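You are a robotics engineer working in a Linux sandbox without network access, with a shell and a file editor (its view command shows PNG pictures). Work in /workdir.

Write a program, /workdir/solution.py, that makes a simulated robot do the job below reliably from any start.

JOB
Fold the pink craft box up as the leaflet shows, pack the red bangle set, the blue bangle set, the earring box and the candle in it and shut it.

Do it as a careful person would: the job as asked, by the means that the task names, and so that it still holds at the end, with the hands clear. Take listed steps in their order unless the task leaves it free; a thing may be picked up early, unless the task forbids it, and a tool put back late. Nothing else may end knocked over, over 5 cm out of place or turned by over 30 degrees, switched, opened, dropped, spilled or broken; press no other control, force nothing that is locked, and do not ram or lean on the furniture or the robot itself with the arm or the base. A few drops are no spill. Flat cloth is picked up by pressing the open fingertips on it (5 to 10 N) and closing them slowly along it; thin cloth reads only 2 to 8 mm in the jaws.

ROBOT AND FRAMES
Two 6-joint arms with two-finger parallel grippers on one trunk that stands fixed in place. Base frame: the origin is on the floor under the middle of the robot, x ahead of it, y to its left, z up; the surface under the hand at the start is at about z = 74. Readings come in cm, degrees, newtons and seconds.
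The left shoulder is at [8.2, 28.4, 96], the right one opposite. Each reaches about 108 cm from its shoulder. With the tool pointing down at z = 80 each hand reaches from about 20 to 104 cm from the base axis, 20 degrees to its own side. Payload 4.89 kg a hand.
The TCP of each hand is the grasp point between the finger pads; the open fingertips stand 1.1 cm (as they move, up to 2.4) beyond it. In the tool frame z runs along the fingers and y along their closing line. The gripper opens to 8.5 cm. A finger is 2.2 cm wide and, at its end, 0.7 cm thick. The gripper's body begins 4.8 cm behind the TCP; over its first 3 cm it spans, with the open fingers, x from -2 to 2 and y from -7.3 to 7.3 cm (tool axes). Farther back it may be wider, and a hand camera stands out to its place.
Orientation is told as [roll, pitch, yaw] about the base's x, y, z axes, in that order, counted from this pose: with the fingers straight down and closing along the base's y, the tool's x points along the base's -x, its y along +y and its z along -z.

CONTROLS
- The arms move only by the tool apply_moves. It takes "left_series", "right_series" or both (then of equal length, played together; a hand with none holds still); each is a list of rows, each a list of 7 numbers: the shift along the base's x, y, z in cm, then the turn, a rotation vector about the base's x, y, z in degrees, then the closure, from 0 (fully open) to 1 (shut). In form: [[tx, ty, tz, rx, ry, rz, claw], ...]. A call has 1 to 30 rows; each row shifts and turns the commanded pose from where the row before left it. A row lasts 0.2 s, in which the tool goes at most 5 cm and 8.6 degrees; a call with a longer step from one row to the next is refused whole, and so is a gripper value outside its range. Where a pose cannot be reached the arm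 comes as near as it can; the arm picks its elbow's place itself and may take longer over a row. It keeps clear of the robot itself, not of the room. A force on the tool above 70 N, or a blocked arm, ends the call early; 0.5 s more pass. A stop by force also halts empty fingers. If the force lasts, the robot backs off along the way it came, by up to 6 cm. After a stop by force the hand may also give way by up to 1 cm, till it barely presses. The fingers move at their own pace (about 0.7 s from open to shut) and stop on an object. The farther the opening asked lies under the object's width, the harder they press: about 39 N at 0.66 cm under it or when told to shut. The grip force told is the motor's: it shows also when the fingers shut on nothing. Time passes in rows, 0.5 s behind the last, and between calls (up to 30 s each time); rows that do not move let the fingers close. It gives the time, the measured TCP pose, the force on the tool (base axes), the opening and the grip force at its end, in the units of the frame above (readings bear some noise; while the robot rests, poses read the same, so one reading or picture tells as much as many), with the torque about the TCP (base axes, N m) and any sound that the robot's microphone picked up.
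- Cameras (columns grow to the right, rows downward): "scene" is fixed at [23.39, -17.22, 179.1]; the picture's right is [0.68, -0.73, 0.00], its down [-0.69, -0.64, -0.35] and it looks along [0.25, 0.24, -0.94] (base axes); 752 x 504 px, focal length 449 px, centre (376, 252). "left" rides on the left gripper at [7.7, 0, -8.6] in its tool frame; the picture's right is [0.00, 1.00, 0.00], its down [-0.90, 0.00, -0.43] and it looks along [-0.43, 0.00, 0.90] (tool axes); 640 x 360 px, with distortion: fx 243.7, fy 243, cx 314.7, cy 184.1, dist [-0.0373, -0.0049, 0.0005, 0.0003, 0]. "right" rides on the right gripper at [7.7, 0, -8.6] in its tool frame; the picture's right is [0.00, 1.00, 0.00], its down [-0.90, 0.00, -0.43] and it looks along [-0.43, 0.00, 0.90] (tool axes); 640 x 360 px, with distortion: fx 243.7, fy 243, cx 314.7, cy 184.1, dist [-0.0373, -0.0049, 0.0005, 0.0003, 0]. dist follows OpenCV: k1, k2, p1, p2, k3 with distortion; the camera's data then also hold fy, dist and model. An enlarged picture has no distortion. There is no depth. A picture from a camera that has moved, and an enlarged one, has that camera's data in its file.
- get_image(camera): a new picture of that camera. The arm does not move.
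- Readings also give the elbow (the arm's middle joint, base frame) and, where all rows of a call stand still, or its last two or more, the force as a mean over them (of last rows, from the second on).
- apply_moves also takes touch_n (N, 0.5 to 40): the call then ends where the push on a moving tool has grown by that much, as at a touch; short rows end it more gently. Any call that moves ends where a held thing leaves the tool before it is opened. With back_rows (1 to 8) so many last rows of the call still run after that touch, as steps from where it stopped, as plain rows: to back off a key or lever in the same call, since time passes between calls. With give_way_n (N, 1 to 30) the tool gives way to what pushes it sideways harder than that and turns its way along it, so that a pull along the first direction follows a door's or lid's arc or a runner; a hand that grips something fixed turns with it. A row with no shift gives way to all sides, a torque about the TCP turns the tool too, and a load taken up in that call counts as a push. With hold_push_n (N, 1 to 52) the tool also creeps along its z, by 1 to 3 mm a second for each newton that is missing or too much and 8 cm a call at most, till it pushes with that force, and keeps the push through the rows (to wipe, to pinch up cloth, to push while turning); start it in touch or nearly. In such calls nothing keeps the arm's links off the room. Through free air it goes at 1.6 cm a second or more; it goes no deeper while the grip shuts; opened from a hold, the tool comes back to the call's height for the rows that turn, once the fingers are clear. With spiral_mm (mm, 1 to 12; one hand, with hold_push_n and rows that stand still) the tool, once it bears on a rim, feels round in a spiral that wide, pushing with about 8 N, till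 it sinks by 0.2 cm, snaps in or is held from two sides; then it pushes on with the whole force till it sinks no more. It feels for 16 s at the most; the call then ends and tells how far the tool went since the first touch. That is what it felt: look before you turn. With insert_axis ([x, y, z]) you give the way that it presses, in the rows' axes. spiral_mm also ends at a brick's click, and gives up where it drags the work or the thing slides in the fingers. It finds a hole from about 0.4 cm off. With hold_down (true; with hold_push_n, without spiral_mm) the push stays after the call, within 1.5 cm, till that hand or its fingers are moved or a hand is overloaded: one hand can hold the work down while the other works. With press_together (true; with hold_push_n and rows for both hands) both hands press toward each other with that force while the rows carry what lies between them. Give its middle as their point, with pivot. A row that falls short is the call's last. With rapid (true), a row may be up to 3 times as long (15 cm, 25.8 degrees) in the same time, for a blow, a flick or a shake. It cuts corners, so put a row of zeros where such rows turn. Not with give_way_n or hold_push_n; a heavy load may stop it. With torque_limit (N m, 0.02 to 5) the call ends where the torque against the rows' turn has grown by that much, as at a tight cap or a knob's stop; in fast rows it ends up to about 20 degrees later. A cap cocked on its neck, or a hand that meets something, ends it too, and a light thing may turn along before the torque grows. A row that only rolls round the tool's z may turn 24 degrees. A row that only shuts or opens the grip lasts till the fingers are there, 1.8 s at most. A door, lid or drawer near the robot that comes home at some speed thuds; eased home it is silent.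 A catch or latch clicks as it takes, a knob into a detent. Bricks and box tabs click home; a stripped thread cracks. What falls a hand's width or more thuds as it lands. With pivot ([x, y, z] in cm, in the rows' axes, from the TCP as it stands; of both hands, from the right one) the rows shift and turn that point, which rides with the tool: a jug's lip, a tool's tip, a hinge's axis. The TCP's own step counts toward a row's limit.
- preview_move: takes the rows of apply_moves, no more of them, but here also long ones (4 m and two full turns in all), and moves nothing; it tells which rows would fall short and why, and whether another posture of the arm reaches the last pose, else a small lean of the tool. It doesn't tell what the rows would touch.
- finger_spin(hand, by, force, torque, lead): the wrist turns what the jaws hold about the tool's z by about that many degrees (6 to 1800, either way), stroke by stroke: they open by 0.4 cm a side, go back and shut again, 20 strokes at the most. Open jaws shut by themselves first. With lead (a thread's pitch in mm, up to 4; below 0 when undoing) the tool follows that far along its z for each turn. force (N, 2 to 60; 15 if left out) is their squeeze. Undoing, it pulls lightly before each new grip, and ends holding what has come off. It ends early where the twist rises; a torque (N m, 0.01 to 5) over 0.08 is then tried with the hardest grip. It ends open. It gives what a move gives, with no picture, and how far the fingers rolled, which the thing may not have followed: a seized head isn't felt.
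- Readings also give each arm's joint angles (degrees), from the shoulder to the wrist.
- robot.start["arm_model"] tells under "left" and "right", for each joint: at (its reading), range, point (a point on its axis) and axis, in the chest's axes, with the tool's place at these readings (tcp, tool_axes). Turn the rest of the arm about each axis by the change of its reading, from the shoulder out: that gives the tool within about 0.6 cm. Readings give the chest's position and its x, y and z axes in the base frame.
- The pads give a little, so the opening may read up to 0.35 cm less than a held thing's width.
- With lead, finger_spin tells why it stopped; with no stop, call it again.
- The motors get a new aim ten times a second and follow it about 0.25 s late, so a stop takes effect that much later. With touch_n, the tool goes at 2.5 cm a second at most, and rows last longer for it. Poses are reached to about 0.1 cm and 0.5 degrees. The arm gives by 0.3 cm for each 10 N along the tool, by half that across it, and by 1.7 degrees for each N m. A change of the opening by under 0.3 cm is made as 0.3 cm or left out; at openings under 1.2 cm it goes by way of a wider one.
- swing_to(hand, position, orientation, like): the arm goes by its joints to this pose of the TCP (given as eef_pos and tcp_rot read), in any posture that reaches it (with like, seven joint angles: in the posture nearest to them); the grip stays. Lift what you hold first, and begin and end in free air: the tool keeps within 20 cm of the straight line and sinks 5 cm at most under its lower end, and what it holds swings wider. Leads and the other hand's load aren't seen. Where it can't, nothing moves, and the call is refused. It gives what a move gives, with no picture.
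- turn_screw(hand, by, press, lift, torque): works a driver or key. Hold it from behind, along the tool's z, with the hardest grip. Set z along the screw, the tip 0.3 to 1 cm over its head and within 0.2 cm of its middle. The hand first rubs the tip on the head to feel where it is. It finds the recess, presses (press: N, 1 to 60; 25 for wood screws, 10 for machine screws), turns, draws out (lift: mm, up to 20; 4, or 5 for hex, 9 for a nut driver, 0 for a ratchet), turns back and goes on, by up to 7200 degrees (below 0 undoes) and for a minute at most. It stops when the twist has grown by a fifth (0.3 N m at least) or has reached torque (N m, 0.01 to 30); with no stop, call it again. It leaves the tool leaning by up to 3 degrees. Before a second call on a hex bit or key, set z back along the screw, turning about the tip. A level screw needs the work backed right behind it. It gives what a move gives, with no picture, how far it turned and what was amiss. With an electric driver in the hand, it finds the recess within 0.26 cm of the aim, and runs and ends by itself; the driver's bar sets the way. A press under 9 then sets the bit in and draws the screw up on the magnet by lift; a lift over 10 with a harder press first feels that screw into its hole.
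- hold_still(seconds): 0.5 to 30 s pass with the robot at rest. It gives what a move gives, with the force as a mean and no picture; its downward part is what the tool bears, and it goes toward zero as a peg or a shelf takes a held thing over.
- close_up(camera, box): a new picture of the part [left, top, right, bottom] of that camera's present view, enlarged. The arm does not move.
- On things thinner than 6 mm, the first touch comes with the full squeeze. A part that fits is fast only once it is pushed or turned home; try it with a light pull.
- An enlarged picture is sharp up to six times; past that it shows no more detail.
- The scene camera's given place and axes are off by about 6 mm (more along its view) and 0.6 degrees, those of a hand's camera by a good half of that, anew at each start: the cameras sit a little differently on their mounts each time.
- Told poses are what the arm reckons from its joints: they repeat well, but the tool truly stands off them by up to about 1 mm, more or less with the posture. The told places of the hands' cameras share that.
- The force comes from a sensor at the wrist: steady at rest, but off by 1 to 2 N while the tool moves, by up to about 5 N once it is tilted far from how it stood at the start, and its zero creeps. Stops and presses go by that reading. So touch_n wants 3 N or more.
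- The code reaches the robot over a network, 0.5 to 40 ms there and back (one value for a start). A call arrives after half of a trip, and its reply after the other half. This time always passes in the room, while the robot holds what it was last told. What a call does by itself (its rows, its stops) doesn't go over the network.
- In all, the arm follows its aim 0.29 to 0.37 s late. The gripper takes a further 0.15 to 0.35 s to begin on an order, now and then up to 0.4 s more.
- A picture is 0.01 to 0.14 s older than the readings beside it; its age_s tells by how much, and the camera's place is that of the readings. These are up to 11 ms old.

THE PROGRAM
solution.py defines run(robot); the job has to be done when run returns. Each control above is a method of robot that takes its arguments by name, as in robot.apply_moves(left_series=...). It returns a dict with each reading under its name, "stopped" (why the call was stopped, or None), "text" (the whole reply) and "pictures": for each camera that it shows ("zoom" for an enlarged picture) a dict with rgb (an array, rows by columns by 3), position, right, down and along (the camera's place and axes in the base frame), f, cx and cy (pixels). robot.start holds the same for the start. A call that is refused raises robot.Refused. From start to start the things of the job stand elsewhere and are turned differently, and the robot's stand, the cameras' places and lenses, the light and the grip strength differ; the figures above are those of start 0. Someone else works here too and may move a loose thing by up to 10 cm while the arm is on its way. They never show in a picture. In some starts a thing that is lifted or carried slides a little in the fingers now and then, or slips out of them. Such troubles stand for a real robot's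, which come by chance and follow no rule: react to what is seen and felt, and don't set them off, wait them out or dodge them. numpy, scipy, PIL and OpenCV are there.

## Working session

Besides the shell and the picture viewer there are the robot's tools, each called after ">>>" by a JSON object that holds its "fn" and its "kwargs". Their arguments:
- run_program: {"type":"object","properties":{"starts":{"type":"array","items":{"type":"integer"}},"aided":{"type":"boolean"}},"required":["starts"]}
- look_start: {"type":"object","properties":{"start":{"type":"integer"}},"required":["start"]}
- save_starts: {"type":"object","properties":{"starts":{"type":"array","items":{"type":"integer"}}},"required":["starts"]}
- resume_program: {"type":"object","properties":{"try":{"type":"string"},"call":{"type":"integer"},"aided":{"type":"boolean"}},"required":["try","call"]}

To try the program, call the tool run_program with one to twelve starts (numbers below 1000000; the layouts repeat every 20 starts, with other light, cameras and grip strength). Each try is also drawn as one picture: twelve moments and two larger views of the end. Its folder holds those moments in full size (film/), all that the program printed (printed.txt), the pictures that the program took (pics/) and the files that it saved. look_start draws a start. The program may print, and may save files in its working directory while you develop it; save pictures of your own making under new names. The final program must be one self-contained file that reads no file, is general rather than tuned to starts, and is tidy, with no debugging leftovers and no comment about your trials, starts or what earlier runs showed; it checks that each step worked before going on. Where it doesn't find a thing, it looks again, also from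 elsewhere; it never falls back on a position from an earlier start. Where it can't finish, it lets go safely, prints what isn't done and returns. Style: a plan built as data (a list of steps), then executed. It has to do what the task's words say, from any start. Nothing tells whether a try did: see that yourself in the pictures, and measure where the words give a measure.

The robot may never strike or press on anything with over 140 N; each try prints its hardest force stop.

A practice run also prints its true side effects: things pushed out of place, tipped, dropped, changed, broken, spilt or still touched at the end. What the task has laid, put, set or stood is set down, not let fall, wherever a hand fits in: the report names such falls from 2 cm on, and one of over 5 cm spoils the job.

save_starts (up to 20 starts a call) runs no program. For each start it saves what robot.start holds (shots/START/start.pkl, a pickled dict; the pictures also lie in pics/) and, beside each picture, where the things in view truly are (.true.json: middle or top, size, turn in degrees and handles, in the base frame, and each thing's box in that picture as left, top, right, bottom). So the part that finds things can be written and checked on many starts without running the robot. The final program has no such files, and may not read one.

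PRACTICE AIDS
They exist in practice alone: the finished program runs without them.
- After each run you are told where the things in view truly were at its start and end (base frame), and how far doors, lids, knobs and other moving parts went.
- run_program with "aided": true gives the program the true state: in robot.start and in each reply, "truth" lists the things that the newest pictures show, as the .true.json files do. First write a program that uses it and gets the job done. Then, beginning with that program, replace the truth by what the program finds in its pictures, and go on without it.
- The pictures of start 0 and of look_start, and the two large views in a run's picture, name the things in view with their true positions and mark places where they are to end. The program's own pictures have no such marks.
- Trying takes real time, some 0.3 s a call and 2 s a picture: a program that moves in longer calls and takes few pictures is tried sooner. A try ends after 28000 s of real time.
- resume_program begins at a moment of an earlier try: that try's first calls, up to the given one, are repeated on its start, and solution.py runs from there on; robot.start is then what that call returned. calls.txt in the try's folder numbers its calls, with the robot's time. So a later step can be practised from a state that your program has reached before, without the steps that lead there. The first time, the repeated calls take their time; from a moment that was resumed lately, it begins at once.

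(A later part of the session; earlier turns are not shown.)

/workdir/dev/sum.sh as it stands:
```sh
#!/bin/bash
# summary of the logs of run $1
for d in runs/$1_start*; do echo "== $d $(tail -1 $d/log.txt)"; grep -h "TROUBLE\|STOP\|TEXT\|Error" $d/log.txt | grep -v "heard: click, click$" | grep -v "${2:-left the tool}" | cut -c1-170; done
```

```bash
cd /workdir; cat src/g_job.py src/j_plan.py
```

```text
# ----------------------------------------------------------------------------- planning

LEAFLET_SLOPE, LEAFLET_HEIGHT = 0.72, 28.0
BEAM_FRONT, BEAM_TOP = 16.5, 80.0
FINGER_BALLS = 12
PARK = {hand: vec(42, 33 * side, 96, 0, 0, 0, OPEN) for hand, side in SIDE.items()}
# Room that a hand likes to have: to its joint limits, the robot's beam, the leaflet, the
# gifts, the box and the other arm.
COMFORT = vec(4, 1, 2, 1.5, 1.5, 2.3)
ARM_GAP = 0.8

# Ways of doing one thing: for each, a path of poses in the box frame and what it costs.
Options = namedtuple("Options", "paths costs")


def options(paths, yaws, costs=None):
    """Each path with each yaw; long paths are thinned out."""
    paths = np.array(paths, float)
    paths = paths[:, np.linspace(0, paths.shape[1] - 1, min(paths.shape[1], 16)).round().astype(int)]
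    return Options(np.vstack([paths + yaw * np.eye(7)[5] for yaw in yaws]),
                   np.tile(np.zeros(len(paths)) if costs is None else costs, len(yaws)))


def raised(pose, by):
    return pose + by * np.eye(7)[2]


def strain(clearances, comfort):
    """The cost of tight room; no room costs without end."""
    return np.where(clearances < 0, np.inf, 3 * (np.maximum(comfort - clearances, 0) / comfort) ** 2)


class Job:
    """What is known of the scene, and moves that keep clear of it."""

    def __init__(self, robot):
        self.rig = Rig(robot)
        self.box = Box(48, 0, 0, TABLE_GUESS)
        self.fence = np.zeros((0, 3))
        self.gifts, self.locked, self.taken_from = {}, {}, None

    def set_fence(self):
        """The leaflet's stand leans back from somewhere behind all that lies on the table."""
        if not len(self.fence):
            self.fence = vec(*[(cos(a), sin(a), -999) for a in self.box.heading + steps(-40, 40, 20)])
        seen = np.vstack([self.box.place(EDGE_POINTS), self.gift_balls()[:, :3]])[:, :2]
        self.fence[:, 2] = np.maximum(self.fence[:, 2], (seen @ self.fence[:, :2].T).max(0) + 0.5)

    def move_box(self, by):
        self.box = self.box.but(shift=(*(self.box.axes @ by)[:2], 0, 0))

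    def gift_balls(self):
        return np.vstack([gift.balls() for gift in self.gifts.values()] + [np.zeros((0, 4))])

    def clearances(self, hand, poses, card, touching=False):
        """For each pose, the room to the joint limits, the beam, the leaflet, the gifts and `card`."""
        balls = hand_balls(poses)
        if self.rig.carrier == hand:
            load = poses[:, None, :3] + vec((1.9, 0, 1.7), (-1.9, 0, 1.7)) @ tool_axes(poses).transpose(0, 2, 1)
            balls = np.hstack([balls, np.concatenate([load, np.ones((len(poses), 2, 1))], 2)])
        x, z, radius = balls[..., 0], balls[..., 2], balls[..., 3]
        height = z - self.box.table
        beam = np.hypot(np.maximum(x - BEAM_FRONT, 0), np.maximum(z - BEAM_TOP, 0)) - radius
        beam[:, :FINGER_BALLS] -= 1.5
        slant = (self.fence[:, 2] - balls[..., :2] @ self.fence[:, :2].T).min(-1, initial=99) + LEAFLET_SLOPE * height
        leaflet = np.maximum(slant / np.hypot(1, LEAFLET_SLOPE), height - LEAFLET_HEIGHT) - radius + 2
        return np.stack([posture(hand, poses)["spare"], beam.min(1), leaflet.min(1), room(balls, self.gift_balls()) + 0.5,
                         room(balls[:, FINGER_BALLS * touching:], card) + 0.3], 1)

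    def rate(self, hand, choices, card, touching):
        """The options' paths for this hand in the base frame, and their whole costs."""
        paths = self.box.poses(choices.paths).reshape(choices.paths.shape)
        roll = paths[:, 0, 5] - posture(hand, paths[:, 0])["swing"]
        paths[..., 5] += (wrap(roll) - roll)[:, None]
        least = self.clearances(hand, paths.reshape(-1, 7), card, touching).reshape(len(paths), -1, 5).min(1)
        travel = paths[:, 0] - self.rig.pose[hand]
        across = np.maximum(-SIDE[hand] * paths[:, 0, 1], 0)
        return paths, (choices.costs + strain(least, COMFORT[:5]).sum(1) + abs(wrap(roll)) / 300 + (across / 12) ** 2
                       + np.maximum(norm(travel[:, :3]) / 4.5, abs(travel[:, 5]) / 7.5) / 40)

    def rate_beside(self, hand, choices, card, touching):
        """Like `rate`, but the costs come from a function of the other arm's balls."""
        paths, costs = self.rate(hand, choices, card, touching)
        balls = arm_balls(hand, paths.reshape(-1, 7)).reshape(len(paths), -1, 4)

        def costs_beside(others, limit=np.inf):
            apart, some = np.full(len(paths), -1.0), costs < limit
            if some.any():
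                apart[some] = room(balls[some], others) - ARM_GAP
            return costs + 2 * strain(apart, COMFORT[5])
        return paths, costs_beside

    def choose(self, works, helps=None, later=None, states=(), hands=HANDS, both_touch=False, gripping=False):
        """Share a task out between the hands, with the box as it is and in the other `states`.

        The helping hand must also have room for one of the options `later` once the work is done.
        Returns (hand, first pose, option's number) for the working hand, then for the helping one.
        """
        card = self.box.balls()
        swept = card if both_touch else np.vstack([card] + [self.box.but(state).balls() for state in states])
        best, plan = np.inf, None
        for hand in hands:
            paths, costs = self.rate(hand, works, card, not gripping)
            its_paths, its_costs = self.rate_beside(OTHER[hand], helps, swept, both_touch) if helps else (None, None)
            later_costs = self.rate_beside(OTHER[hand], later, card, True)[1] if later else None
            for k in np.argsort(costs):
                total, shares, balls = costs[k], [(hand, paths[k, 0], k)], arm_balls(hand, paths[k])
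                if helps:
                    totals = its_costs(balls, best - total if total < best else 0)
                    total += totals.min()
                    shares.append((OTHER[hand], its_paths[totals.argmin(), 0], totals.argmin()))
                if later and total < best:
                    total += later_costs(balls[-1]).min()
                if total < best:
                    best, plan = total, shares
        if plan is None:
            raise Trouble("there is no room for the hands")
        return plan

    def route(self, hand, goal):
        """A way through free air from where the hand is to the pose `goal`, or None."""
        start, card, others = self.rig.pose[hand], self.box.balls(), self.rig.balls(OTHER[hand])

        def measure(poses):
            return np.c_[self.clearances(hand, poses, card), room(arm_balls(hand, poses), others) - ARM_GAP].min(0)

        def moved(pose, height, aside):
            return pose + vec(0, aside * SIDE[hand], max(0, self.box.table + height - pose[2]), 0, 0, 0, 0)

        first, last = measure(start[None]), measure(goal[None])
        if last[5] < 0:
            return None
        wanted = np.minimum(np.minimum(first, last) - 0.4, (1, 0.5, 2, 2, 0.5 if self.rig.carrier else 1.8, 1.5))
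        detours = sorted(product((0, 10, 15, 24, 33), (0, 8, 18, 30)),
                         key=lambda d: d[0] * (9 if self.rig.carrier else 1) + 1.5 * d[1])
        best = -0.8, None
        for height, aside in detours:
            path = [moved(start, height, 0), moved(start, height, aside),
                    moved(goal, height, aside), moved(goal, height, 0), goal]
            path = [p for p, after in zip(path, path[1:]) if (p != after).any() and (p != start).any()] + [goal]
            least = measure(self.rig.track({hand: path}, 2.5)[hand])
            margin = (least - wanted).min()
            if least[5] < min(first[5], 0) - 0.1:
                continue
            if margin >= 0:
                return path
            best = max(best, (margin, path), key=lambda b: b[0])
        return best[1]

    def fly(self, hand, goal, make_way=True):
        """Bring a hand to a pose in free air and let it come to rest."""
        for attempt in range(3):
            path = None if make_way and attempt == 2 else self.route(hand, goal)
            for aside in (0, 10, 20) * make_way:
                if path is None:
                    self.park(OTHER[hand], aside)
                    path = self.route(hand, goal)
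            if path is None:
                raise Trouble(f"no free way for the {hand} hand")
            self.rig.play({hand: path}, 3.0 if self.rig.carrier else FAST, still=1)
            self.rig.sync(hand)
            if norm(self.rig.pose[hand][:3] - goal[:3]) < 0.6 and abs(self.rig.pose[hand] - goal)[3:6].max() < 3:
                return
        raise Trouble(f"the {hand} hand does not get to its place")

    def park(self, hand, aside=0):
        yaw, gap = self.rig.pose[hand][5:]
        place = PARK[hand][:3] + aside * SIDE[hand] * V
        self.fly(hand, np.r_[place, 0, 0, np.clip(yaw, -100, 100), gap], make_way=False)

    def arrive(self, plan):
        """Bring the hands to their first poses, the one that is in the other's way first."""
        order = list(plan)
        if len(order) > 1 and self.route(*order[0][:2]) is None:
            order.reverse()
        for hand, pose, _ in order + order[:-1]:
            if norm(self.rig.pose[hand] - pose) > 3 or abs(self.rig.pose[hand] - pose)[[0, 1, 2, 6]].max() > 0.7:
                self.fly(hand, pose)

    def take_places(self, works, helps=None, **conditions):
        """Bring the hands over their places and look; begin anew where the box has been moved.

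        Returns the hands, each with its option's number in `choice`.
        """
        for _ in range(3):
            plan, before = self.choose(works, helps, **conditions), self.box
            self.arrive(plan)
            self.look()
            if norm(self.box.origin - before.origin) < 1.2 and abs(self.box.heading - before.heading) < 4:
                return [Hand(self, hand, choices.paths[k], k) for (hand, _, k), choices in zip(plan, (works, helps))]
        raise Trouble("the box does not stay in one place")

    def join(self, hand, choices):
        """Bring a hand to the best of its options beside the other one, which stays where it is."""
        paths, costs_beside = self.rate_beside(hand, choices, self.box.balls(), True)
        costs = costs_beside(self.rig.balls(OTHER[hand]))
        for k in np.argsort(costs)[:np.isfinite(costs).sum()]:
            if self.route(hand, paths[k, 0]):
                self.fly(hand, paths[k, 0], make_way=False)
                return Hand(self, hand, choices.paths[k], k)
        raise Trouble(f"there is no room for the {hand} hand")

    def views(self, cameras=HANDS):
        views = [self.rig.view(camera) for camera in cameras]
        for view in views:
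            view.balance_on_table(self.box)
        return views

    def look(self, *creases):
        """Bring the box's place and folds up to date; `creases` may stand at any angle."""
        def fitted(box):
            loose = [name for name in PANELS if name in creases or box.angles[name] and name not in self.locked]
            box, shares, counts = fit_box(box, views, loose)
            return box, counts.sum() / max((counts / np.maximum(shares, 0.01)).sum(), 80)

        views = self.views()
        box, share = fitted(self.box.but(self.locked))
        for name in creases:
            folding = scan_crease(box, views, name)
            if norm(box.but(folding).place(EDGE_POINTS) - box.place(EDGE_POINTS)).max() > 1.2:
                box, share = fitted(box.but(folding))
        if share < 0.6:
            elsewhere = fitted(search(box, views + self.views(["scene"]), 12, 30))
            box, share = max((box, share), elsewhere, key=lambda fit: fit[1])
        if share < 0.4:
            raise Trouble("the box is not seen where it should be")
        self.box = box
        return [box.angles[name] for name in creases]


# ----------------------------------------------------------------------------- the plan

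# A step's `creases` are those that may stand anyhow after it has gone wrong.
Step = namedtuple("Step", "text action arguments creases", defaults=((), ()))
TRIES = 5


def make_plan():
    return [Step("find the blank and the gifts", find_box),
            *[Step(f"fold the {side} side up", fold_side, (side,), [side + " side"]) for side in ("right", "left")],
            Step("make room at the front", free_front),
            *[Step(f"fold the {side} ears in", fold_ears, (side,), carried_by(side + " side")) for side in HANDS],
            Step("raise the front wall", raise_front, (), ["front wall"]),
            Step("roll the inner wall over and lock its tabs", lock_front, (), ["front wall"]),
            Step("make room at the back", free_back),
            *[Step(f"fold the {side} wing", fold_wing, (side,), [side + " wing"]) for side in ("right", "left")],
            Step("fold the flap", fold_flap, (), ["flap"]),
            Step("raise the back wall and the lid", raise_lid, (), ["back wall", "flap"]),
            *[Step(f"pack the {name}", pack, (name, [])) for name in KINDS],
            *[Step(f"see that the {name} is still in", confirm, (name, [])) for name in KINDS],
            Step("shut the lid", shut_lid, (), ["lid", "flap"]),
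            Step("take the hands away", clear_hands)]


def clear_hands(job):
    for hand in HANDS:
        job.park(hand)


def let_go(job, name):
    """Free a hand of the card that it holds or presses on, and raise it. A gift stays in it."""
    rig, hand = job.rig, Hand(job, name, np.zeros((1, 7)), 0)
    if rig.carrier == name:
        rig.reading.update(rig.robot.hold_still(seconds=1))
    gap = rig.measured(name)[6]
    if rig.carrier == name and gap < HELD:
        rig.carrier = None
    if rig.carrier != name and rig.reading[name + "_finger_force"] > 5 and gap > 0.1:
        hand.grip(min(gap + 1.0, OPEN))
    if hand.tip()[2] < 25:
        hand.rise(max(9 - hand.tip()[2], 3))


def look_again(job, creases):
    """See how the box stands and where the gifts near the hands lie."""
    if len(job.fence):
        job.look(*creases)
        views = job.views()
        for name, gift in job.gifts.items():
            job.gifts[name] = sight(job, name, views, gift.at, 14) or gift


def put_back(job):
    """Set a gift that is still held down where it was taken from."""
    name = job.rig.carrier
    if name:
        hand = Hand(job, name, np.zeros((1, 7)), 0)
        job.fly(name, raised(job.taken_from, CARRY_HEIGHT))
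        hand.shift(-(CARRY_HEIGHT + 1) * Z, 0.4, touch_n=3.5)
        job.rig.carrier = None
        let_go(job, name)


def attempt(job, text, action, *arguments):
    """Returns whether the action worked."""
    try:
        action(job, *arguments)
        return True
    except (Trouble, job.rig.robot.Refused) as trouble:
        print(f"{text}: {trouble}")
        return False


def carry_out(job, step):
    for _ in range(TRIES):
        if attempt(job, step.text, step.action, *step.arguments):
            return True
        for hand in HANDS:
            attempt(job, "let go", let_go, hand)
        attempt(job, "look again", look_again, step.creases)
    return False


def run(robot):
    job, plan = Job(robot), make_plan()
    for number, step in enumerate(plan):
        if not carry_out(job, step):
            attempt(job, "put the gift back", put_back)
            print("Not done: " + "; ".join(left.text for left in plan[number:]))
            return
    print("The box is folded, packed and shut.")
```

```bash
cd /workdir; cat src/h_fold.py
```

```text
# ----------------------------------------------------------------------------- folding
# One hand pins the card to the table. The other pries a panel up by its cut edge with the
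# rubber of one finger, then folds it over with shut fingers. A crease springs back by about
# half, so each is folded far beyond the angle it is to keep.

ALONG_V, ALONG_U = (0, 180), (90, -90)
HOVER = 6.5
FRONT_CREASE, BACK_CREASE = vec(-7.17, 0, CARD / 2), vec(7.17, 0, CARD / 2)
ROLL_CREASE, INNER_LENGTH = vec(-12, 0, CARD / 2), 4.65
FRONT_WALL_AT = -6.85


def pin_options(spots, leans=(20, 30), bearings=steps(0, 315, 45)):
    """Shut fingers over any of the spots, leaning towards any of the bearings."""
    paths, costs = [], []
    for (rank, spot), lean, towards in product(enumerate(spots), leans, bearings):
        low = way((*spot, CARD + 0.35 + 1.2 * sin(lean)), lean * vec(cos(towards), sin(towards)))
        paths.append([raised(low, HOVER - 1), low])
        costs.append(0.4 * rank + lean / 30 + abs(sin(2 * towards)) / 3)
    return options(paths, ALONG_V + ALONG_U, costs)


def pin(hand, push, give=1.5):
    """Hold the card down at the hand's chosen spot, where it may give by so much."""
    hand.go(hand.path[:2], 1.2)
    lowest = hand.tip()[2] - give
    for _ in range(3):
        hand.shift(0 * Z, still=5, hold_push_n=push, hold_down=True, insert_axis=[0, 0, -1])
        if hand.force()[2] > 0.75 * push or hand.tip()[2] < lowest:
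            break
    if hand.force()[2] < 0.5 * push or hand.tip()[2] < lowest:
        raise Trouble("the card is not held down")


def pry_way(hinge, out, radius, angle):
    return way(arc(hinge, out, radius, angle), 4.5 * out, 6, 3 * out)


def pry_ways(hinge, out, length, top):
    low = pry_way(hinge * (1, 1, 0), out, length + 0.8, 0)
    return [raised(low, HOVER), low] + [pry_way(hinge, out, length, a) for a in steps(0, top, 30)]


def pry(hand, hinge, out, length, top):
    """Press the outer finger on the panel's edge and swing it up by `top`, unless it is up already."""
    hover, low = pry_ways(hinge, out, length, top)[:2]
    hand.go([hover, raised(low, 0.6)])
    free = hand.force()
    touched = hand.go([raised(low, -0.5)], 0.15, touch_n=3)
    hinge = vec(*hinge[:2], hand.tip(3 * out)[2] - 0.03)
    if not touched or hinge[2] > 0.28:
        raise Trouble("the finger does not get down beside the card")
    radius = length - 0.5
    for _ in range(4):
        hand.go([pry_way(hinge, out, radius, 0)], 0.4, still=1)
        push = (hand.force() - free) @ out
        if push > 11:
            break
        radius -= (13 - push) / 20
    else:
        hand.go([low, hover], 1.0)
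        return
    crept = (hand.tip(3 * out) - hinge) @ out - length
    hand.job.move_box(crept * out)
    hand.go([pry_way(hinge, out, radius - crept, a) for a in steps(5, top, 5)]
            + [pry_way(hinge, out, length + 1.2, top - 10)], 0.6)


def fold_ways(hinge, out, length, top, lean):
    """Shut fingers come under a pried panel and fold it to `top`."""
    points = [arc(hinge, out, length + 1.5, 0) + 3.5 * Z, arc(hinge, out, length + 0.6, 0) + 0.35 * Z]
    for angle in steps(15, top, 7.5):
        point = arc(hinge, out, length, angle, 0.15) - 1.1 * min(1, angle / 30) * Z
        points.append(point if angle < 90 else arc(hinge, out, length - 1.1, angle, 0.15))
    return [way(np.maximum(point, (-99, -99, 0.4)), lean * out, 0, -0.7 * out) for point in points]


def fold(hand, hinge, out, length, top, lean):
    ways = fold_ways(hinge, out, length, top, lean)
    hand.go(ways[:1], still=2)
    hand.go(ways[1:], 0.8, still=3)
    back = [arc(hinge, out, length - 1.1, a, 0.15) for a in steps(top, top / 2, 12)]
    back += [arc(hinge, out, length - 1.1, top / 2, 1.5)]
    ways = [way(point, lean * out, 0, -0.7 * out) for point in back]
    hand.go(ways + [raised(ways[-1], 5)], 1.5)


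def clear_spot(job, hinges, out, length):
    """Of these points on a crease, the first at whose edge the gifts leave room for a finger."""
    poses = job.box.poses([pry_ways(hinge, out, length, 0)[1] for hinge in hinges])
    poses[:, 5] += 90 * abs(out[0])
    return hinges[np.minimum(room(hand_balls(poses), job.gift_balls()), 1.0).argmax()]


def crease(job, name, top, rests, shifts, pins, push):
    """Fold a flat panel so that it rests within the angles `rests`."""
    panel = PANELS[name]
    out, across = panel.out, abs(np.cross(panel.out, Z))
    hinge = clear_spot(job, [panel.hinge + shift * across for shift in shifts], out, panel.length)
    spots = [(hinge - depth * out)[:2] for depth in pins]
    leans = (15, 8)
    paths = [pry_ways(hinge, out, panel.length, 60) + fold_ways(hinge, out, panel.length, top, lean)[::2] for lean in leans]
    worker, holder = job.take_places(options(paths, ALONG_U if out[0] else ALONG_V, (0, 0.5)), pin_options(spots),
                                     states=[{name: 90}, {name: 135}, {name: top}])
    lean = leans[worker.choice % len(leans)]
    pin(holder, push)
    if job.box.angles[name] < 40:
        pry(worker, hinge, out, panel.length, 60)
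        job.box.angles[name] = 28.0
    fold(worker, hinge, out, panel.length, top, lean)
    job.box.angles[name] = top * 0.54
    holder.rise(HOVER + 2)
    angle = job.look(name)[0]
    if not rests[0] <= angle <= rests[1]:
        raise Trouble(f"the {name} rests at {angle:.0f} degrees")


def fold_side(job, side):
    crease(job, side + " side", 145, (62, 100), (0, 2, -2, 3.5, -3.5), (11, 9.5, 12.5), 32)


def fold_wing(job, side):
    crease(job, side + " wing", 175, (86, 110), (1.2, 0, 2.4, 3.4, -0.6), (10.7, 9.2, 12), 38)


def fold_flap(job):
    crease(job, "flap", 125, (48, 80), (0, 2, -2), (11.4, 9.5, 15), 34)


def ear_ways(end, side, wall, top, lean):
    """Shut fingers swing an ear in; `end` is -1 at the front and 1 at the back."""
    up, inward = vec(0, side * cos(wall), sin(wall)), vec(0, -side * sin(wall), cos(wall))
    hinge = vec(end * 6.85, side * 8.15, CARD / 2) + 1.3 * up

    def at(angle, away=0.0):
        along, behind = cos(angle) * end * U + sin(angle) * inward, sin(angle) * end * U - cos(angle) * inward
        thickness = 1.1 * abs(sin(angle)) + 0.75 * abs(cos(angle))
        return way(hinge + 4.3 * along + (0.15 + thickness + away) * behind, lean * side * V)

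    beside = at(-8, 1 + 3 * sin(90 - wall - lean))
    back = [at(angle) for angle in steps(top, 70, 15)]
    return ([raised(beside, 6), beside] + [at(angle) for angle in steps(0, top, 10)] + 4 * [at(top)]
            + back + [raised(back[-1], 5.5)])


def fold_ears(job, side):
    """Fold a side's ears in; that drags the side outwards, so it is pushed upright again."""
    s, wall = SIDE[side], side + " side"
    ears = {f"{side} front ear": (-1, 160), f"{side} back ear": (1, 160)}
    upright = [way((0, s * v, z), 15 * s * V) for v, z in ((12, 8), (12, 3.2), (8.85, 3.2), (11.5, 3.2), (11.5, 8))]
    leans = (90 - job.box.angles[wall]) * vec(1, 0.5, 0)
    paths = [[w for end, top in ears.values() for w in ear_ways(end, s, job.box.angles[wall], top, lean)[::4]]
             + upright[:3] for lean in leans]
    worker, holder = job.take_places(options(paths, ALONG_V, (0, 0.7, 1.4)), pin_options([(0, -s * 3), (0, -s * 4.5)]),
                                     states=[dict.fromkeys(ears, angle) for angle in (90, 130)])
    pin(holder, 34)
    for name, (end, top) in ears.items():
        if job.box.angles[name] < 76:
            ways = ear_ways(end, s, job.box.angles[wall], top, leans[worker.choice % len(leans)])
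            worker.go(ways[:1], 3)
            worker.go(ways[1:], 1.5)
            job.box.angles[name] = top * 0.51
    worker.go(upright[:2], 3)
    worker.go(upright[2:], 1.0)
    holder.rise(HOVER + 2)
    if min(job.look(*ears)) < 72 or job.box.angles[wall] < 60:
        raise Trouble(f"the {side} ears do not stand square")


def slide(job, distance):
    """Take the box by a side wall and slide it along u."""
    def on_wall(side, u, height):
        out, angle = SIDE[side] * V, job.box.angles[side + " side"]
        return way(arc(u * U + PANELS[side + " side"].hinge, out, height, angle), (90 - angle) * out, 2.6)

    paths = [[on_wall(side, 0, HOVER + 1), on_wall(side, 0, 2.5), on_wall(side, distance, 2.5)] for side in SIDE]
    hand, = job.take_places(options(paths, ALONG_V))
    hand.go(hand.path[:2])
    if hand.grip(0) < 0.12:
        raise Trouble("the side is not between the fingers")
    hand.shift(distance * U, 0.8)
    job.move_box(distance * U)
    hand.grip(2.6)
    hand.go(hand.path[:1])
    job.look()


def free_front(job):
    """Slide the blank back where the robot's beam leaves no room at its front edge."""
    def beam_room(distance):
        poses = job.box.poses([pry_way(vec(ROLL_CREASE[0] + distance, v, 0), -U, INNER_LENGTH + 1.2, 0) for v in (2, -2)])
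        return job.clearances("left", poses + 90 * np.eye(7)[5], np.zeros((0, 4)))[:, 1].min()

    if beam_room(0) < 0.3:
        slide(job, next((d for d in steps(0.5, 12, 0.5) if beam_room(d) > 0.7), 12))
    if beam_room(0) < 0:
        raise Trouble("the front edge is too near the robot")


def free_back(job):
    """Draw the box forward, so that the hands have room between its flap and the leaflet."""
    def missing():
        reach = (job.box.place(EDGE_POINTS)[:, :2] @ job.fence[:, :2].T).max(0)
        return 4 - ((job.fence[:, 2] - reach) / (job.fence[:, :2] @ job.box.axes[:2, 0])).min()

    if missing() > 0.7:
        slide(job, -min(missing(), 10))
    if missing() > 1.2:
        raise Trouble("the box did not slide forward")


def front_pins():
    return pin_options([(3, 0), (4.5, 0), (3, 2), (3, -2), (6, 0)], (22, 30, 38), steps(-90, 90, 30))


def raise_front(job):
    """Pry the inner wall up, take it and raise the front wall with it."""
    hinge = clear_spot(job, [ROLL_CREASE + shift * V for shift in (0, 1.4, -1.4)], -U, INNER_LENGTH)
    aside = hinge[1] * V
    taking = [way(vec(-17.6, hinge[1], z), -4.5 * U, 6, -3 * U) for z in (3.5, 0.45)]
    for angle in steps(15, 87, 6):
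        gap = np.interp(angle, (40, 87), (6, 1.6))
        point = arc(hinge, -U, INNER_LENGTH, angle, 0.15) - np.interp(angle, (55, 87), (1.6, 2.1)) * Z
        taking.append(way(np.maximum(point, (-99, -99, 0.45)), -np.interp(angle, (60, 87), (4.5, 0)) * U, gap, -gap / 2 * U))
    taking.append(np.r_[way(vec(-12.1, 0, 2.7) + aside)[:6], 1.6])
    carrying = []
    for angle in steps(0, 90, 6):
        inner, link = np.interp(angle, (60, 90), (90, 110)), np.interp(angle, (0, 60, 90), (65, 92, 115))
        crest = arc(arc(FRONT_CREASE + aside, -U, 4.55, angle), -U, 0.63, link)
        carrying.append(way(arc(crest, -U, 2.1, inner), (inner - 90) * U))
    works = options([pry_ways(hinge, -U, INNER_LENGTH, 60) + taking[::4] + carrying[::3]], ALONG_U)
    worker, holder = job.take_places(works, front_pins())
    pin(holder, 34)
    pry(worker, hinge, -U, INNER_LENGTH, 78)
    worker.go(taking, 1.5)
    if worker.grip(0) < 0.12:
        raise Trouble("the inner wall is not between the fingers")
    worker.go(carrying + carrying[:7:-2])
    worker.grip(3.8)
    worker.rise(5)
    job.box.angles.update({"front wall": 42.0, "wall top": 8.0, "inner wall": 26.0})
    holder.rise(HOVER + 2)
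    if job.look("front wall")[0] < 28:
        raise Trouble("the front wall does not stand up")


def rolling_ways(v, slant, rim):
    """The far finger pushes the inner wall over and down while the near one backs the front wall.

    Returns the ways for rolling, closing in and squeezing, at `v` and leaning that way by `slant`;
    `rim` is where the inner wall's edge stands.
    """
    before = min(rim[0] - 1.2, -12)
    keys = vec((before, 11, -15, 5.2), (before, np.clip(rim[2] - 1.2, 4.5, 6.7), -20, 5.2), (-11, 6.7, -24, 5.2),
               (-8, 6.8, -32, 5.2), (-4.2, 6.7, -32, 5.2), (-3.7, 6, -28, 4), (-3.6, 5.2, -22, 3.9), (-3.7, 4, -12, 3.8))
    rolling = [way((u, v, z), (lean, slant), gap, (gap + PAD) / 2 * U) for u, z, lean, gap in keys]
    closing = [way((-7.32 - 2.6 * max(sin(lean), 0), v, z), (lean, slant), gap, -gap / 2 * U)
               for z, lean, gap in ((2.6, -8, 3.2), (2, -4, 2.4), (2.1, 3, 2.3), (2.1, 8, 2.2))]
    squeezing = [np.r_[way((u, v, z), (lean, slant))[:6], 0.3]
                 for u, z, lean in ((-7.03, 2.1, 8), (FRONT_WALL_AT, 2, 0))]
    return rolling, closing, squeezing


def press_tabs(job, worker, presser, squeezing):
    """The pinch keeps the tabs over their slots and drags them down while the presser bears on the wall."""
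    def clicked():
        return job.rig.heard.count("click") > 1

    for _ in range(3):
        pin(presser, 46)
        for _ in range(4):
            if not clicked():
                worker.shift(-0.4 * Z, 0.2, still=2)
        worker.grip(1.5)
        presser.rise(3)
        if clicked():
            return True
        worker.go([np.r_[squeezing[:6], 1.5], squeezing], still=5)
    return False


def lock_front(job):
    """Roll the inner wall down over the front ears and press till its tabs click into their slots.

    The second hand first holds the sides upright by the back ears, then presses on the wall.
    """
    axes, shift = job.box.frames()["inner wall"]
    rim = job.box.from_base(axes @ vec(-16.7, 0, 0) + shift)
    places = vec((3, 10), (-3, -10), (4, 0), (-4, 0))
    works = options([np.vstack(rolling_ways(*place, rim)) for place in places], ALONG_U, (0, 0, 1, 1))
    leans = vec(8, 16, 24)
    holds = options([[way((6.9, 0, z), lean * U, OPEN) for z in (9.5, 4.7)] for lean in leans], ALONG_V, leans / 16)
    slants = [(s * v, lean * vec(cos(towards), s * sin(towards)), lean / 25 + cos(towards))
              for s, v, lean, towards in product((1, -1), (4.5, 6), (18, 25, 32), (90, 60, 30))]
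    presses = options([[way((-6.6, v, z), lean) for z in (8, 5.8)] for v, lean, _ in slants],
                      ALONG_U + ALONG_V, [cost for _, _, cost in slants])
    worker, helper = job.take_places(works, holds, later=presses, both_touch=True)
    rolling, closing, squeezing = rolling_ways(*places[worker.choice % len(places)], rim)
    pin(helper, 18, give=3)
    if rim[2] > 2:
        worker.go(rolling[:2])
        worker.go(rolling[2:5], 1.0, still=1)
        worker.go(rolling[5:], 0.35)
    else:
        worker.go([raised(closing[0], 8), raised(closing[0], 3)])
    job.box.angles.update({"front wall": 90.0, "wall top": 70.0, "inner wall": 110.0})
    worker.go(closing, 0.3, still=2)
    worker.go(squeezing[:1], 0.3, still=5)
    worker.go(np.linspace(*squeezing, 5), still=2)
    if job.rig.measured(worker.name)[6] > 1.5:
        raise Trouble("the inner wall does not come down")
    helper.rise(HOVER + 1)
    helper = job.join(helper.name, presses)
    clicked = press_tabs(job, worker, helper, squeezing[1])
    helper.rise(4)
    worker.grip(2.5)
    worker.rise(8)
    square = dict.fromkeys(["front wall", "wall top", "inner wall", *carried_by("left side")[:2],
                            *carried_by("right side")[:2]], 90.0)
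    job.box.angles.update(square)
    if job.look("front wall")[0] < 80 or not clicked:
        raise Trouble("the tabs did not click home")
    job.locked = square


def lid_frame(back, lid):
    """The lid's crease, the way the lid points and its outer normal."""
    along, normal = arc(0, U, 1, back + lid), arc(0, U, 0, back + lid, 1)
    return arc(BACK_CREASE, U, 4.49, back), along, normal


def raise_lid(job):
    """Take the flap and raise the back wall against the ears; it springs half back."""
    def at(back):
        crease_at, along, _ = lid_frame(back, back / 12)
        flap = np.interp(back, (0, 90), (70, 135))
        return way(arc(crease_at + 13.29 * along, U, 1.6, flap), (90 - flap) * U)

    def opened(pose, back_off):
        return np.r_[pose[:3] + back_off * tilt(pose[3:5])[:, 2], pose[3:6], 3.2]

    raising = [at(back) for back in np.linspace(job.box.angles["back wall"], 90, 21)]
    works = options([[opened(raising[0], 5)] + raising[::2]], ALONG_U)
    pins = pin_options([(0, 2), (0, -2), (-2, 2), (-2, -2)], (25, 32, 39), (90, 105, 120, -90, -105, -120))
    worker, holder = job.take_places(works, pins, states=[{"back wall": 90, "lid": 10}])
    pin(holder, 25)
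    worker.go([opened(raising[0], 5), opened(raising[0], 0)], 1.5)
    if worker.grip(0) < 0.12:
        raise Trouble("the flap is not between the fingers")
    worker.go(raising + 2 * raising[-1:] + [at(back) for back in steps(90, 45, 9)], 3)
    worker.grip(4)
    worker.shift(5 * tilt(at(45)[3:5])[:, 2])
    job.rig.sync(worker.name)
    job.box.angles.update({"back wall": 35.0, "lid": 0.1, "flap": 55.0})
    holder.rise(HOVER + 2)
    if job.look("back wall")[0] < 22:
        raise Trouble("the lid does not stay up")


def shut_lid(job):
    """One hand swings the lid over; the other stops the box and tucks the flap in."""
    def push(back, lid, reach, lean, away=0.0):
        crease_at, along, normal = lid_frame(back, lid)
        point = crease_at + reach * along + (0.15 + away) * normal
        if back + lid < 85:
            point = crease_at + 13.29 * along + (0.55 + away) * U - 2 * vec(sin(lean), 0, cos(lean))
        return way(point, lean * U, 6, -3.7 * U)

    def front(u, z):
        return way((u, 0, z), -20 * U, OPEN, 1.1 * U)

    def tuck(lid, flap):
        crease_at, along, _ = lid_frame(90, lid)
        return front(*arc(crease_at + 13.29 * along, U, 2, 90 + lid + flap, 0.15)[::2])

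    keys = vec((35, 0, 11.5, 15), (70, 20, 11.2, 15), (82, 35, 9, 18), (86, 55, 6.5, 26), (88, 70, 5.5, 33))
    now = np.minimum([job.box.angles["back wall"], job.box.angles["lid"]], (86, 66))
    passed = keys[:, :2].sum(1) < now.sum() + 5
    keys = np.vstack([np.r_[now, keys[max(passed.sum() - 1, 0), 2:]], keys[1:][~passed[1:]]])
    behind = push(*keys[0], 1.5)
    swinging = [push(*(a + (b - a) * t)) for a, b in zip(keys, keys[1:]) for t in np.arange(1, 7) / 6]
    closing = [push(88, 88, 5.5, 15), push(88, 93, 5.5, 12)]
    stopping = [front(-8.5, 9), front(-8.3, 3.3), front(-7.45, 3.3)]
    works = options([[raised(behind, 7), behind] + swinging[::3] + closing], ALONG_U)
    pusher, stopper = job.take_places(works, options([stopping + [tuck(70, 102)]], [0]), both_touch=True)
    stopper.go(stopping, 1.5)
    pusher.go([raised(behind, 7), behind] + swinging, 1.5)
    stopper.go([front(-8.6, 5), front(-8.3, 8.3)] + [tuck(67, flap) for flap in (65, 80, 90, 102)], 0.6)
    lids = (70, 73, 76, 78.5)
    job.rig.play({stopper.name: stopper.poses([tuck(lid, 102) for lid in lids]),
                  pusher.name: pusher.poses([push(88, lid + 4, 5.5, 101 - lid) for lid in lids])}, 0.4)
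    stopper.go([front(-9, 5.6)] + stopping[1:], 0.6)
    pusher.go([push(88, lid, 5.5, np.interp(lid, (82, 88, 93), (22, 15, 12))) for lid in steps(83, 93, 1)], 0.3, still=2)
    job.box.angles.update({"back wall": 88.0, "lid": 93.0, "flap": 87.0})
    pusher.shift(vec(0.5, 0, 8), 1.0)
    stopper.shift(-1.2 * U)
    stopper.rise(10)
    job.rig.sync(pusher.name)
    job.look("lid")
    if job.box.angles["back wall"] + job.box.angles["lid"] < 176:
        raise Trouble("the lid does not stay shut")
```

```bash
cd /workdir; cat src/i_pack.py; cat dev/hook.py; bash dev/sum.sh 040
```

```text
# ----------------------------------------------------------------------------- finding and packing

GRIP_HEIGHT, CARRY_HEIGHT = 0.7, 5.9
HELD = 3.0


def find_box(job):
    """Find the flat blank, and set the hand cameras right by looking at it from several sides."""
    rig = job.rig
    views = [rig.view(camera, picture) for camera, picture in rig.robot.start["pictures"].items()]
    if len(job.fence):
        views = job.views((*HANDS, "scene"))
    rough = fit_box(search(Box(48, 0, 0, TABLE_GUESS), views, 24, 60), views, mounts=dict(rig.mounts))[0]
    job.box = Box(rough.x, rough.y, rough.heading, TABLE_GUESS)
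    job.set_fence()
    wide, close = [], []
    for hand in HANDS:
        job.fly(hand, PARK[hand], make_way=False)
        wide += job.views([hand])
    wide += job.views(["scene"])
    for hand, s in SIDE.items():
        for at, lean, yaw in (((5, 8 * s, 20), 25 * s, 90 * s), ((-1, 0, 10), 0, 0), ((5, -2 * s, 12), 0, -90 * s)):
            choices = options([[way(at, lean * V, OPEN)]], [yaw, 0.7 * yaw])
            (_, pose, k), = job.choose(choices, hands=[hand])
            job.fly(hand, pose)
            close += job.views([hand])
            if yaw == 0 and hand == "left":
                feel_table(job, Hand(job, hand, choices.paths[k], k))
        if hand == "left":
            job.park(hand)
    job.box, shares, _ = fit_box(job.box, close, mounts=rig.mounts)
    if shares.min() < 0.6:
        raise Trouble("the views of the blank do not agree")
    for view in wide:
        view.set_mount(rig.mounts[view.camera])
        view.balance_on_table(job.box)
    for name, kind in KINDS.items():
        gift, agreement = find_gift(kind, wide[:2] + close, job.box, job.box.to_base(5 * U)[:2], 45)
        if agreement > 0.45:
            job.gifts[name] = gift
    job.set_fence()


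def feel_table(job, hand):
    hand.go([way((-1, 0, 1.5), gap=OPEN)], 3)
    if not hand.go([way((-1, 0, -1), gap=OPEN)], 0.2, touch_n=3):
        raise Trouble("the table is not felt")
    job.box.table += hand.tip()[2] - CARD
    hand.rise(8)


def is_inside(job, gift):
    return (abs(job.box.from_base(vec(*gift.at, 0))[:2]) < (6, 7.5)).all()


def is_packed(job, gift):
    return norm(job.box.from_base(vec(*gift.at, 0))[:2] - gift.kind.spot) < 0.8


def sight(job, name, views, near, reach):
    """The gift as these views show it, on the table or in the box, or None."""
    for height, needed in ((0, 0.45), (CARD, 0.35)):
        gift, agreement = find_gift(KINDS[name], views, job.box, near, reach, height)
        if agreement > needed and is_inside(job, gift) == (height > 0):
            return gift
    return None


def hunt(job, name):
    """Look for a gift from one place after another."""
    places = [(0, 0)] + [(u, s * v) for u, v in ((2, 20), (18, 22), (-14, 16), (4, 34)) for s in (1, -1)]
    if name in job.gifts:
        was = job.box.from_base(vec(*job.gifts[name].at, 0))[:2]
        places.sort(key=lambda place: norm(was - place))
    for u, v in places:
        try:
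            plan = job.choose(options([[way((u, v, 19), gap=OPEN)]], steps(-90, 90, 45)))
        except Trouble:
            continue
        job.arrive(plan)
        gift = sight(job, name, job.views([plan[0][0]]), job.box.to_base(5 * U)[:2], 48)
        if gift:
            return gift
    raise Trouble(f"the {name} is nowhere to be seen")


def grip_options(job, gift, shunned):
    """From above the gift to its place in the box, the fingers across its length."""
    middle, spot = job.box.from_base(vec(*gift.at, gift.foot)), vec(*gift.kind.spot, CARD)
    gap = gift.kind.length + (0.9 if is_inside(job, gift) else 2.2)
    yaws = steps(-165, 180, 15) if gift.round else gift.yaw - job.box.heading + vec(90, -90)
    paths = [[way(middle + (HOVER + 0.5) * Z, gap=gap, yaw=yaw), way(middle + GRIP_HEIGHT * Z, gap=gap, yaw=yaw)]
             for yaw in wrap(yaws)]
    costs = [sum(4 * cos(path[0][5] - yaw) ** 8 for yaw in shunned) + abs(path[0][5]) / 200 for path in paths]
    return options(paths, [0], costs)


def pick(job, name, shunned):
    """Take a gift; looks again from right above it, in case it has been moved."""
    gift = job.gifts.get(name) or hunt(job, name)
    for _ in range(5):
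        job.gifts.pop(name, None)
        choices = grip_options(job, gift, shunned)
        plan = job.choose(choices, gripping=True)
        job.gifts[name] = gift
        job.arrive(plan)
        (hand, _, k), = plan
        seen = sight(job, name, job.views([hand]), gift.at, 14)
        settled = seen and norm(seen.at - gift.at) < 1 and (gift.round or abs(sin(seen.yaw - gift.yaw)) < 0.2)
        job.gifts[name] = gift = seen or hunt(job, name)
        if settled:
            break
    else:
        raise Trouble(f"the {name} does not stay in one place")
    paths = grip_options(job, gift, ()).paths
    hand = Hand(job, hand, paths[abs(wrap(paths[:, 0, 5] - choices.paths[k, 0, 5])).argmin()], k)
    hand.go([hand.path[0], raised(hand.path[1], 1.8)])
    if hand.go(hand.path[1:], 0.5, touch_n=4):
        shunned.append(hand.yaw)
        raise Trouble(f"something is in the way of the fingers at the {name}")
    if abs(hand.grip(0) - gift.kind.length) > 0.6:
        raise Trouble(f"the fingers missed the {name}")
    job.rig.carrier, job.taken_from = hand.name, job.rig.pose[hand.name]
    del job.gifts[name]
    hand.rise(CARRY_HEIGHT + job.box.table - gift.foot)


def slippage(job, hand, kind):
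    """How far the gift has slid in the fingers, in the box's axes."""
    middle = job.rig.measured(hand.name)
    if middle[6] < HELD:
        raise Trouble("it slipped out of the fingers")
    gift, agreement = find_gift(kind, job.views([hand.name]), job.box, middle[:2], 6, hand.tip()[2] - GRIP_HEIGHT)
    slid = (job.box.from_base(vec(*gift.at, 0)) - job.box.from_base(middle[:3]))[0] if agreement > 0.35 else 0
    return slid * U * (0.2 < abs(slid) < 2.5)


def pack(job, name, shunned):
    """Set a gift down on its spot in the box."""
    kind = KINDS[name]
    if not job.rig.carrier:
        pick(job, name, shunned)

    def at(u, height):
        return np.r_[way((u, kind.spot[1], height + GRIP_HEIGHT), gap=kind.length)[:6], 0]

    wide_of = kind.spot[0] * 1.15
    path = vec(at(wide_of, CARRY_HEIGHT), at(wide_of, CARD + 0.8), at(kind.spot[0], CARD + 0.6), at(kind.spot[0], -0.4))
    hand, = job.take_places(options([path[:1]], ALONG_V), hands=[job.rig.carrier])
    path[:, :3] -= slippage(job, hand, kind)
    hand.go(path[:1])
    touched = hand.go(path[1:], 0.4, touch_n=3.5)
    if not touched or hand.tip()[2] > CARD + GRIP_HEIGHT + 1.4:
        raise Trouble("it does not come down on the floor of the box")
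    job.rig.carrier = None
    hand.grip(kind.length + 0.6)
    hand.rise(HOVER)
    job.gifts[name] = (sight(job, name, job.views([hand.name]), job.box.to_base((*kind.spot, 0))[:2], 12)
                       or hunt(job, name))
    if not is_packed(job, job.gifts[name]):
        raise Trouble("it does not lie in its place")


def confirm(job, name, shunned):
    """Pack a gift anew unless it still lies in its place."""
    if not job.rig.carrier:
        job.gifts[name] = hunt(job, name)
    if job.rig.carrier or not is_packed(job, job.gifts[name]):
        pack(job, name, shunned)




# ---- development hook
import pickle,time,base64,traceback,zlib
np.set_printoptions(precision=2,suppress=True,linewidth=200)
PIV={'right side':(0,-8.15),'left side':(0,8.15),'front wall':(-7.17,0),'back wall':(7.17,0),'lid':(11.66,0),'lid flap':(24.95,0),'left lid wing':(18.3,7.7),'right lid wing':(18.3,-7.7)}
LOG=[]; LOOKS=[]; T0=time.time()
def short(n): return ''.join(w[0] for w in n.split()) if ' ' in n else n
def log(*a):
    LOG.append(f"[{CNT.n} {CNT.clock:.0f}s] "+' '.join(str(x) for x in a)); open('log.txt','w').write('\n'.join(LOG)+'\n')
class Counter:
    def __init__(s,r,n): s.r=r; s.n=n; s.start=r.start; s.Refused=r.Refused; s.clock=r.start.get('clock',0); s.truth=None
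    def __getattr__(s,k):
        f=getattr(s.r,k)
        def g(**kw):
            s.n+=1; r=f(**kw); s.clock=r.get('clock',s.clock); s.truth=r.get('truth')
            if r.get('stopped') and 'as was asked' not in r['stopped']: log('STOP',r['stopped'][:110])
            for l in r['text'].splitlines():
                if 'heard' in l or 'short' in l: log('TEXT',l[:200])
            if k=='apply_moves' and VERBOSE:
                for h in HANDS:
                    if h+'_series' in kw: log('   mv',h[0],len(kw[h+'_series']),JOB.box.from_base(vec(*r[h+'_eef_pos'])),'F',vec(*r[h+'_force'])@JOB.box.axes,'w',r[h+'_gripper_width'],r[h+'_finger_force'])
            return r
        return g
def truth(job,at=(4,0,2),rad=20):
    if not AIDED: return None,{}
    v=SCENE; uv=v.project(job.box.to_base(at)); r=rad*v.focal[0]/norm(job.box.to_base(at)-v.eye); W,H=v.size
    CNT.close_up(camera='scene',box=[int(x) for x in(max(0,uv[0]-r*W/H),max(0,uv[1]-r),min(W,uv[0]+r*W/H),min(H,uv[1]+r))])
    T=(CNT.truth or [])+SEEN; A=[];P=[];ang={}
    for t in T:
        n=t['name'][15:]
        if t['name'].startswith('pink craft') and 'now' in t: ang[n.replace('lid flap','flap').replace('lid wing','wing')]=t['now']
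        if n in PIV and t['pivot'][2]<74.35: A.append(PIV[n]);P.append(t['pivot'][:2])
        if t['name']=='pink craft box': A.append((0,0));P.append(t['centre'][:2])
    if len(set(A))<2: return None,ang
    A=np.array(A);P=np.array(P);_,k=np.unique(A,axis=0,return_index=True);A=A[k];P=P[k];a=A-A.mean(0);p=P-P.mean(0)
    y=np.degrees(np.arctan2((a[:,0]*p[:,1]-a[:,1]*p[:,0]).sum(),(a*p).sum()));R=turn(y*Z)[:2,:2]
    return vec(*(P.mean(0)-R@A.mean(0)),y),ang
SEEN=[]; VIEWS=[]
_view=Rig.view
def view(self,camera,picture=None):
    v=_view(self,camera,picture); v.call=CNT.n
    if picture is None: SEEN.extend(CNT.truth or []); VIEWS.append((camera,CNT.n,v.balls))
    return v
Rig.view=view
_look=Job.look
def look(self,*creases):
    SEEN.clear(); VIEWS.clear(); before=dict(vars(self.box)); before['angles']=dict(before['angles']); t=time.time()
    try: return _look(self,*creases)
    finally:
        tp,ang=truth(self); b=self.box
        LOOKS.append(dict(views=list(VIEWS),before=before,creases=creases,pose=tp,angles=ang,mounts=dict(self.rig.mounts))); pickle.dump(LOOKS,open('looks.pkl','wb'))
        e='' if tp is None else np.r_[b.from_base(vec(*tp[:2],0))[:2],tp[2]-b.heading]
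        log(' look',[short(c) for c in creases],vec(b.x,b.y,b.heading),'err',e,' '.join(f"{short(n)}={a:.0f}"+(f"/{ang[n]:.0f}" if n in ang else '') for n,a in b.angles.items() if abs(a)>.5 or abs(ang.get(n,0))>3))
Job.look=look
_choose=Job.choose
def choose(self,works,helps=None,**kw):
    t=time.process_time(); plan=_choose(self,works,helps,**kw)
    log(' plan',*[f"{h[0]} {c.paths[k,0]}" for (h,_,k),c in zip(plan,(works,helps))],f'{time.process_time()-t:.1f}s'); return plan
Job.choose=choose
_find=find_gift
def find_gift(kind,views,box,near,reach,in_box=0.):
    g,a=_find(kind,views,box,near,reach,in_box); name=[n for n,k in KINDS.items() if k==kind][0]
    c=[t for t in SEEN[::-1] if t['name'] in name and 'centre' in t]; e=''
    if g and c: t=min(c,key=lambda t:round(norm(g.at-t['centre'][:2])/3)); e=f"err {g.at-t['centre'][:2]} z {t['centre'][2]} tilt {t['tilt']} {'' if g.round else round((g.yaw-t['yaw']+90)%180-90,1)}"
    log(' gift',name,round(in_box,1),None if g is None else box.from_base(vec(*g.at,0))[:2],round(a,2),e,[v.call for v in views]); return g,a
def snapshot(job):
    return dict(box=vars(job.box),fence=job.fence,gifts={n:(*g.at,g.yaw,g.foot) for n,g in job.gifts.items()},mounts=job.rig.mounts,pose=job.rig.pose,n=CNT.n,locked=job.locked,heard=job.rig.heard,carrier=job.rig.carrier,taken=job.taken_from)
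_plan=make_plan
def make_plan():
    def wrapped(k,step):
        def action(job,*a):
            log('STEP',k,step.text,f'real {time.time()-T0:.0f}'); pickle.dump(dict(snapshot(job),step=k),open(f'state{k}_{CNT.n}.pkl','wb'))
            try: step.action(job,*a)
            except Trouble as e: log('TROUBLE',e); raise
            if k==0: log(' table',round(job.box.table,2),job.rig.mounts)
        return step._replace(action=action)
    return [wrapped(k,s) for k,s in enumerate(_plan())][(STATE or {}).get('step',0):LAST+1]
_Job=Job
def Job(robot):
    global JOB,SCENE
    JOB=job=_Job(robot)
    if STATE:
        job.box=Box(**STATE['box']); job.fence=STATE['fence']; job.rig.mounts=STATE['mounts']; job.rig.pose=STATE['pose']
        job.locked=STATE.get('locked',{}); job.rig.heard=STATE.get('heard',''); job.rig.carrier=STATE.get('carrier'); job.taken_from=STATE.get('taken')
        job.gifts={n:Gift(KINDS[n],*g) for n,g in STATE['gifts'].items()}
    if AIDED: SCENE=_view(job.rig,'scene',robot.start.get('pictures',{}).get('scene'))
    return job
_run=run
def run(robot):
    global CNT,AIDED
    CNT=Counter(robot,STATE['n'] if STATE else 0)
    try: _run(CNT)
    except Exception: log(traceback.format_exc()); print(traceback.format_exc()[-600:])
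    log('END',f'real {time.time()-T0:.0f}')
== runs/040_start0 [370 616s] END real 1123
[198 357s] TROUBLE the left wing rests at 70 degrees
== runs/040_start1 [346 594s] END real 1028
[277 495s] TROUBLE the fingers missed the earring box
== runs/040_start10 [365 609s] END real 1024
[194 337s] TROUBLE the right wing rests at 71 degrees
== runs/040_start2 [381 642s] END real 1109
[207 383s] TROUBLE the left wing rests at 70 degrees
[343 583s] TROUBLE something is in the way of the fingers at the blue bangle set
== runs/040_start4 [352 593s] END real 1027
[200 363s] TROUBLE the left wing rests at 70 degrees
== runs/040_start6 [412 650s] END real 1114
[178 318s] TROUBLE the right wing rests at 70 degrees
[339 569s] STOP stopped in row 7 (left hand): the force on the tool passed its limit at 71 N (the readings are from after the 
[339 569s] TROUBLE stopped in row 7 (left hand): the force on the tool passed its limit at 71 N (the readings are from after the stop)
[371 608s] TROUBLE the lid does not stay shut
[386 630s] STOP stopped in row 7 (left hand): the force on the tool passed its limit at 72 N (the readings are from after the 
[386 630s] TROUBLE stopped in row 7 (left hand): the force on the tool passed its limit at 72 N (the readings are from after the stop)
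[398 641s] TROUBLE there is no room for the hands
[405 644s] TROUBLE there is no room for the hands
== runs/040_start7 [347 572s] END real 1023
[315 524s] TROUBLE there is no room for the hands
== runs/040_start9 [326 551s] END real 980
```

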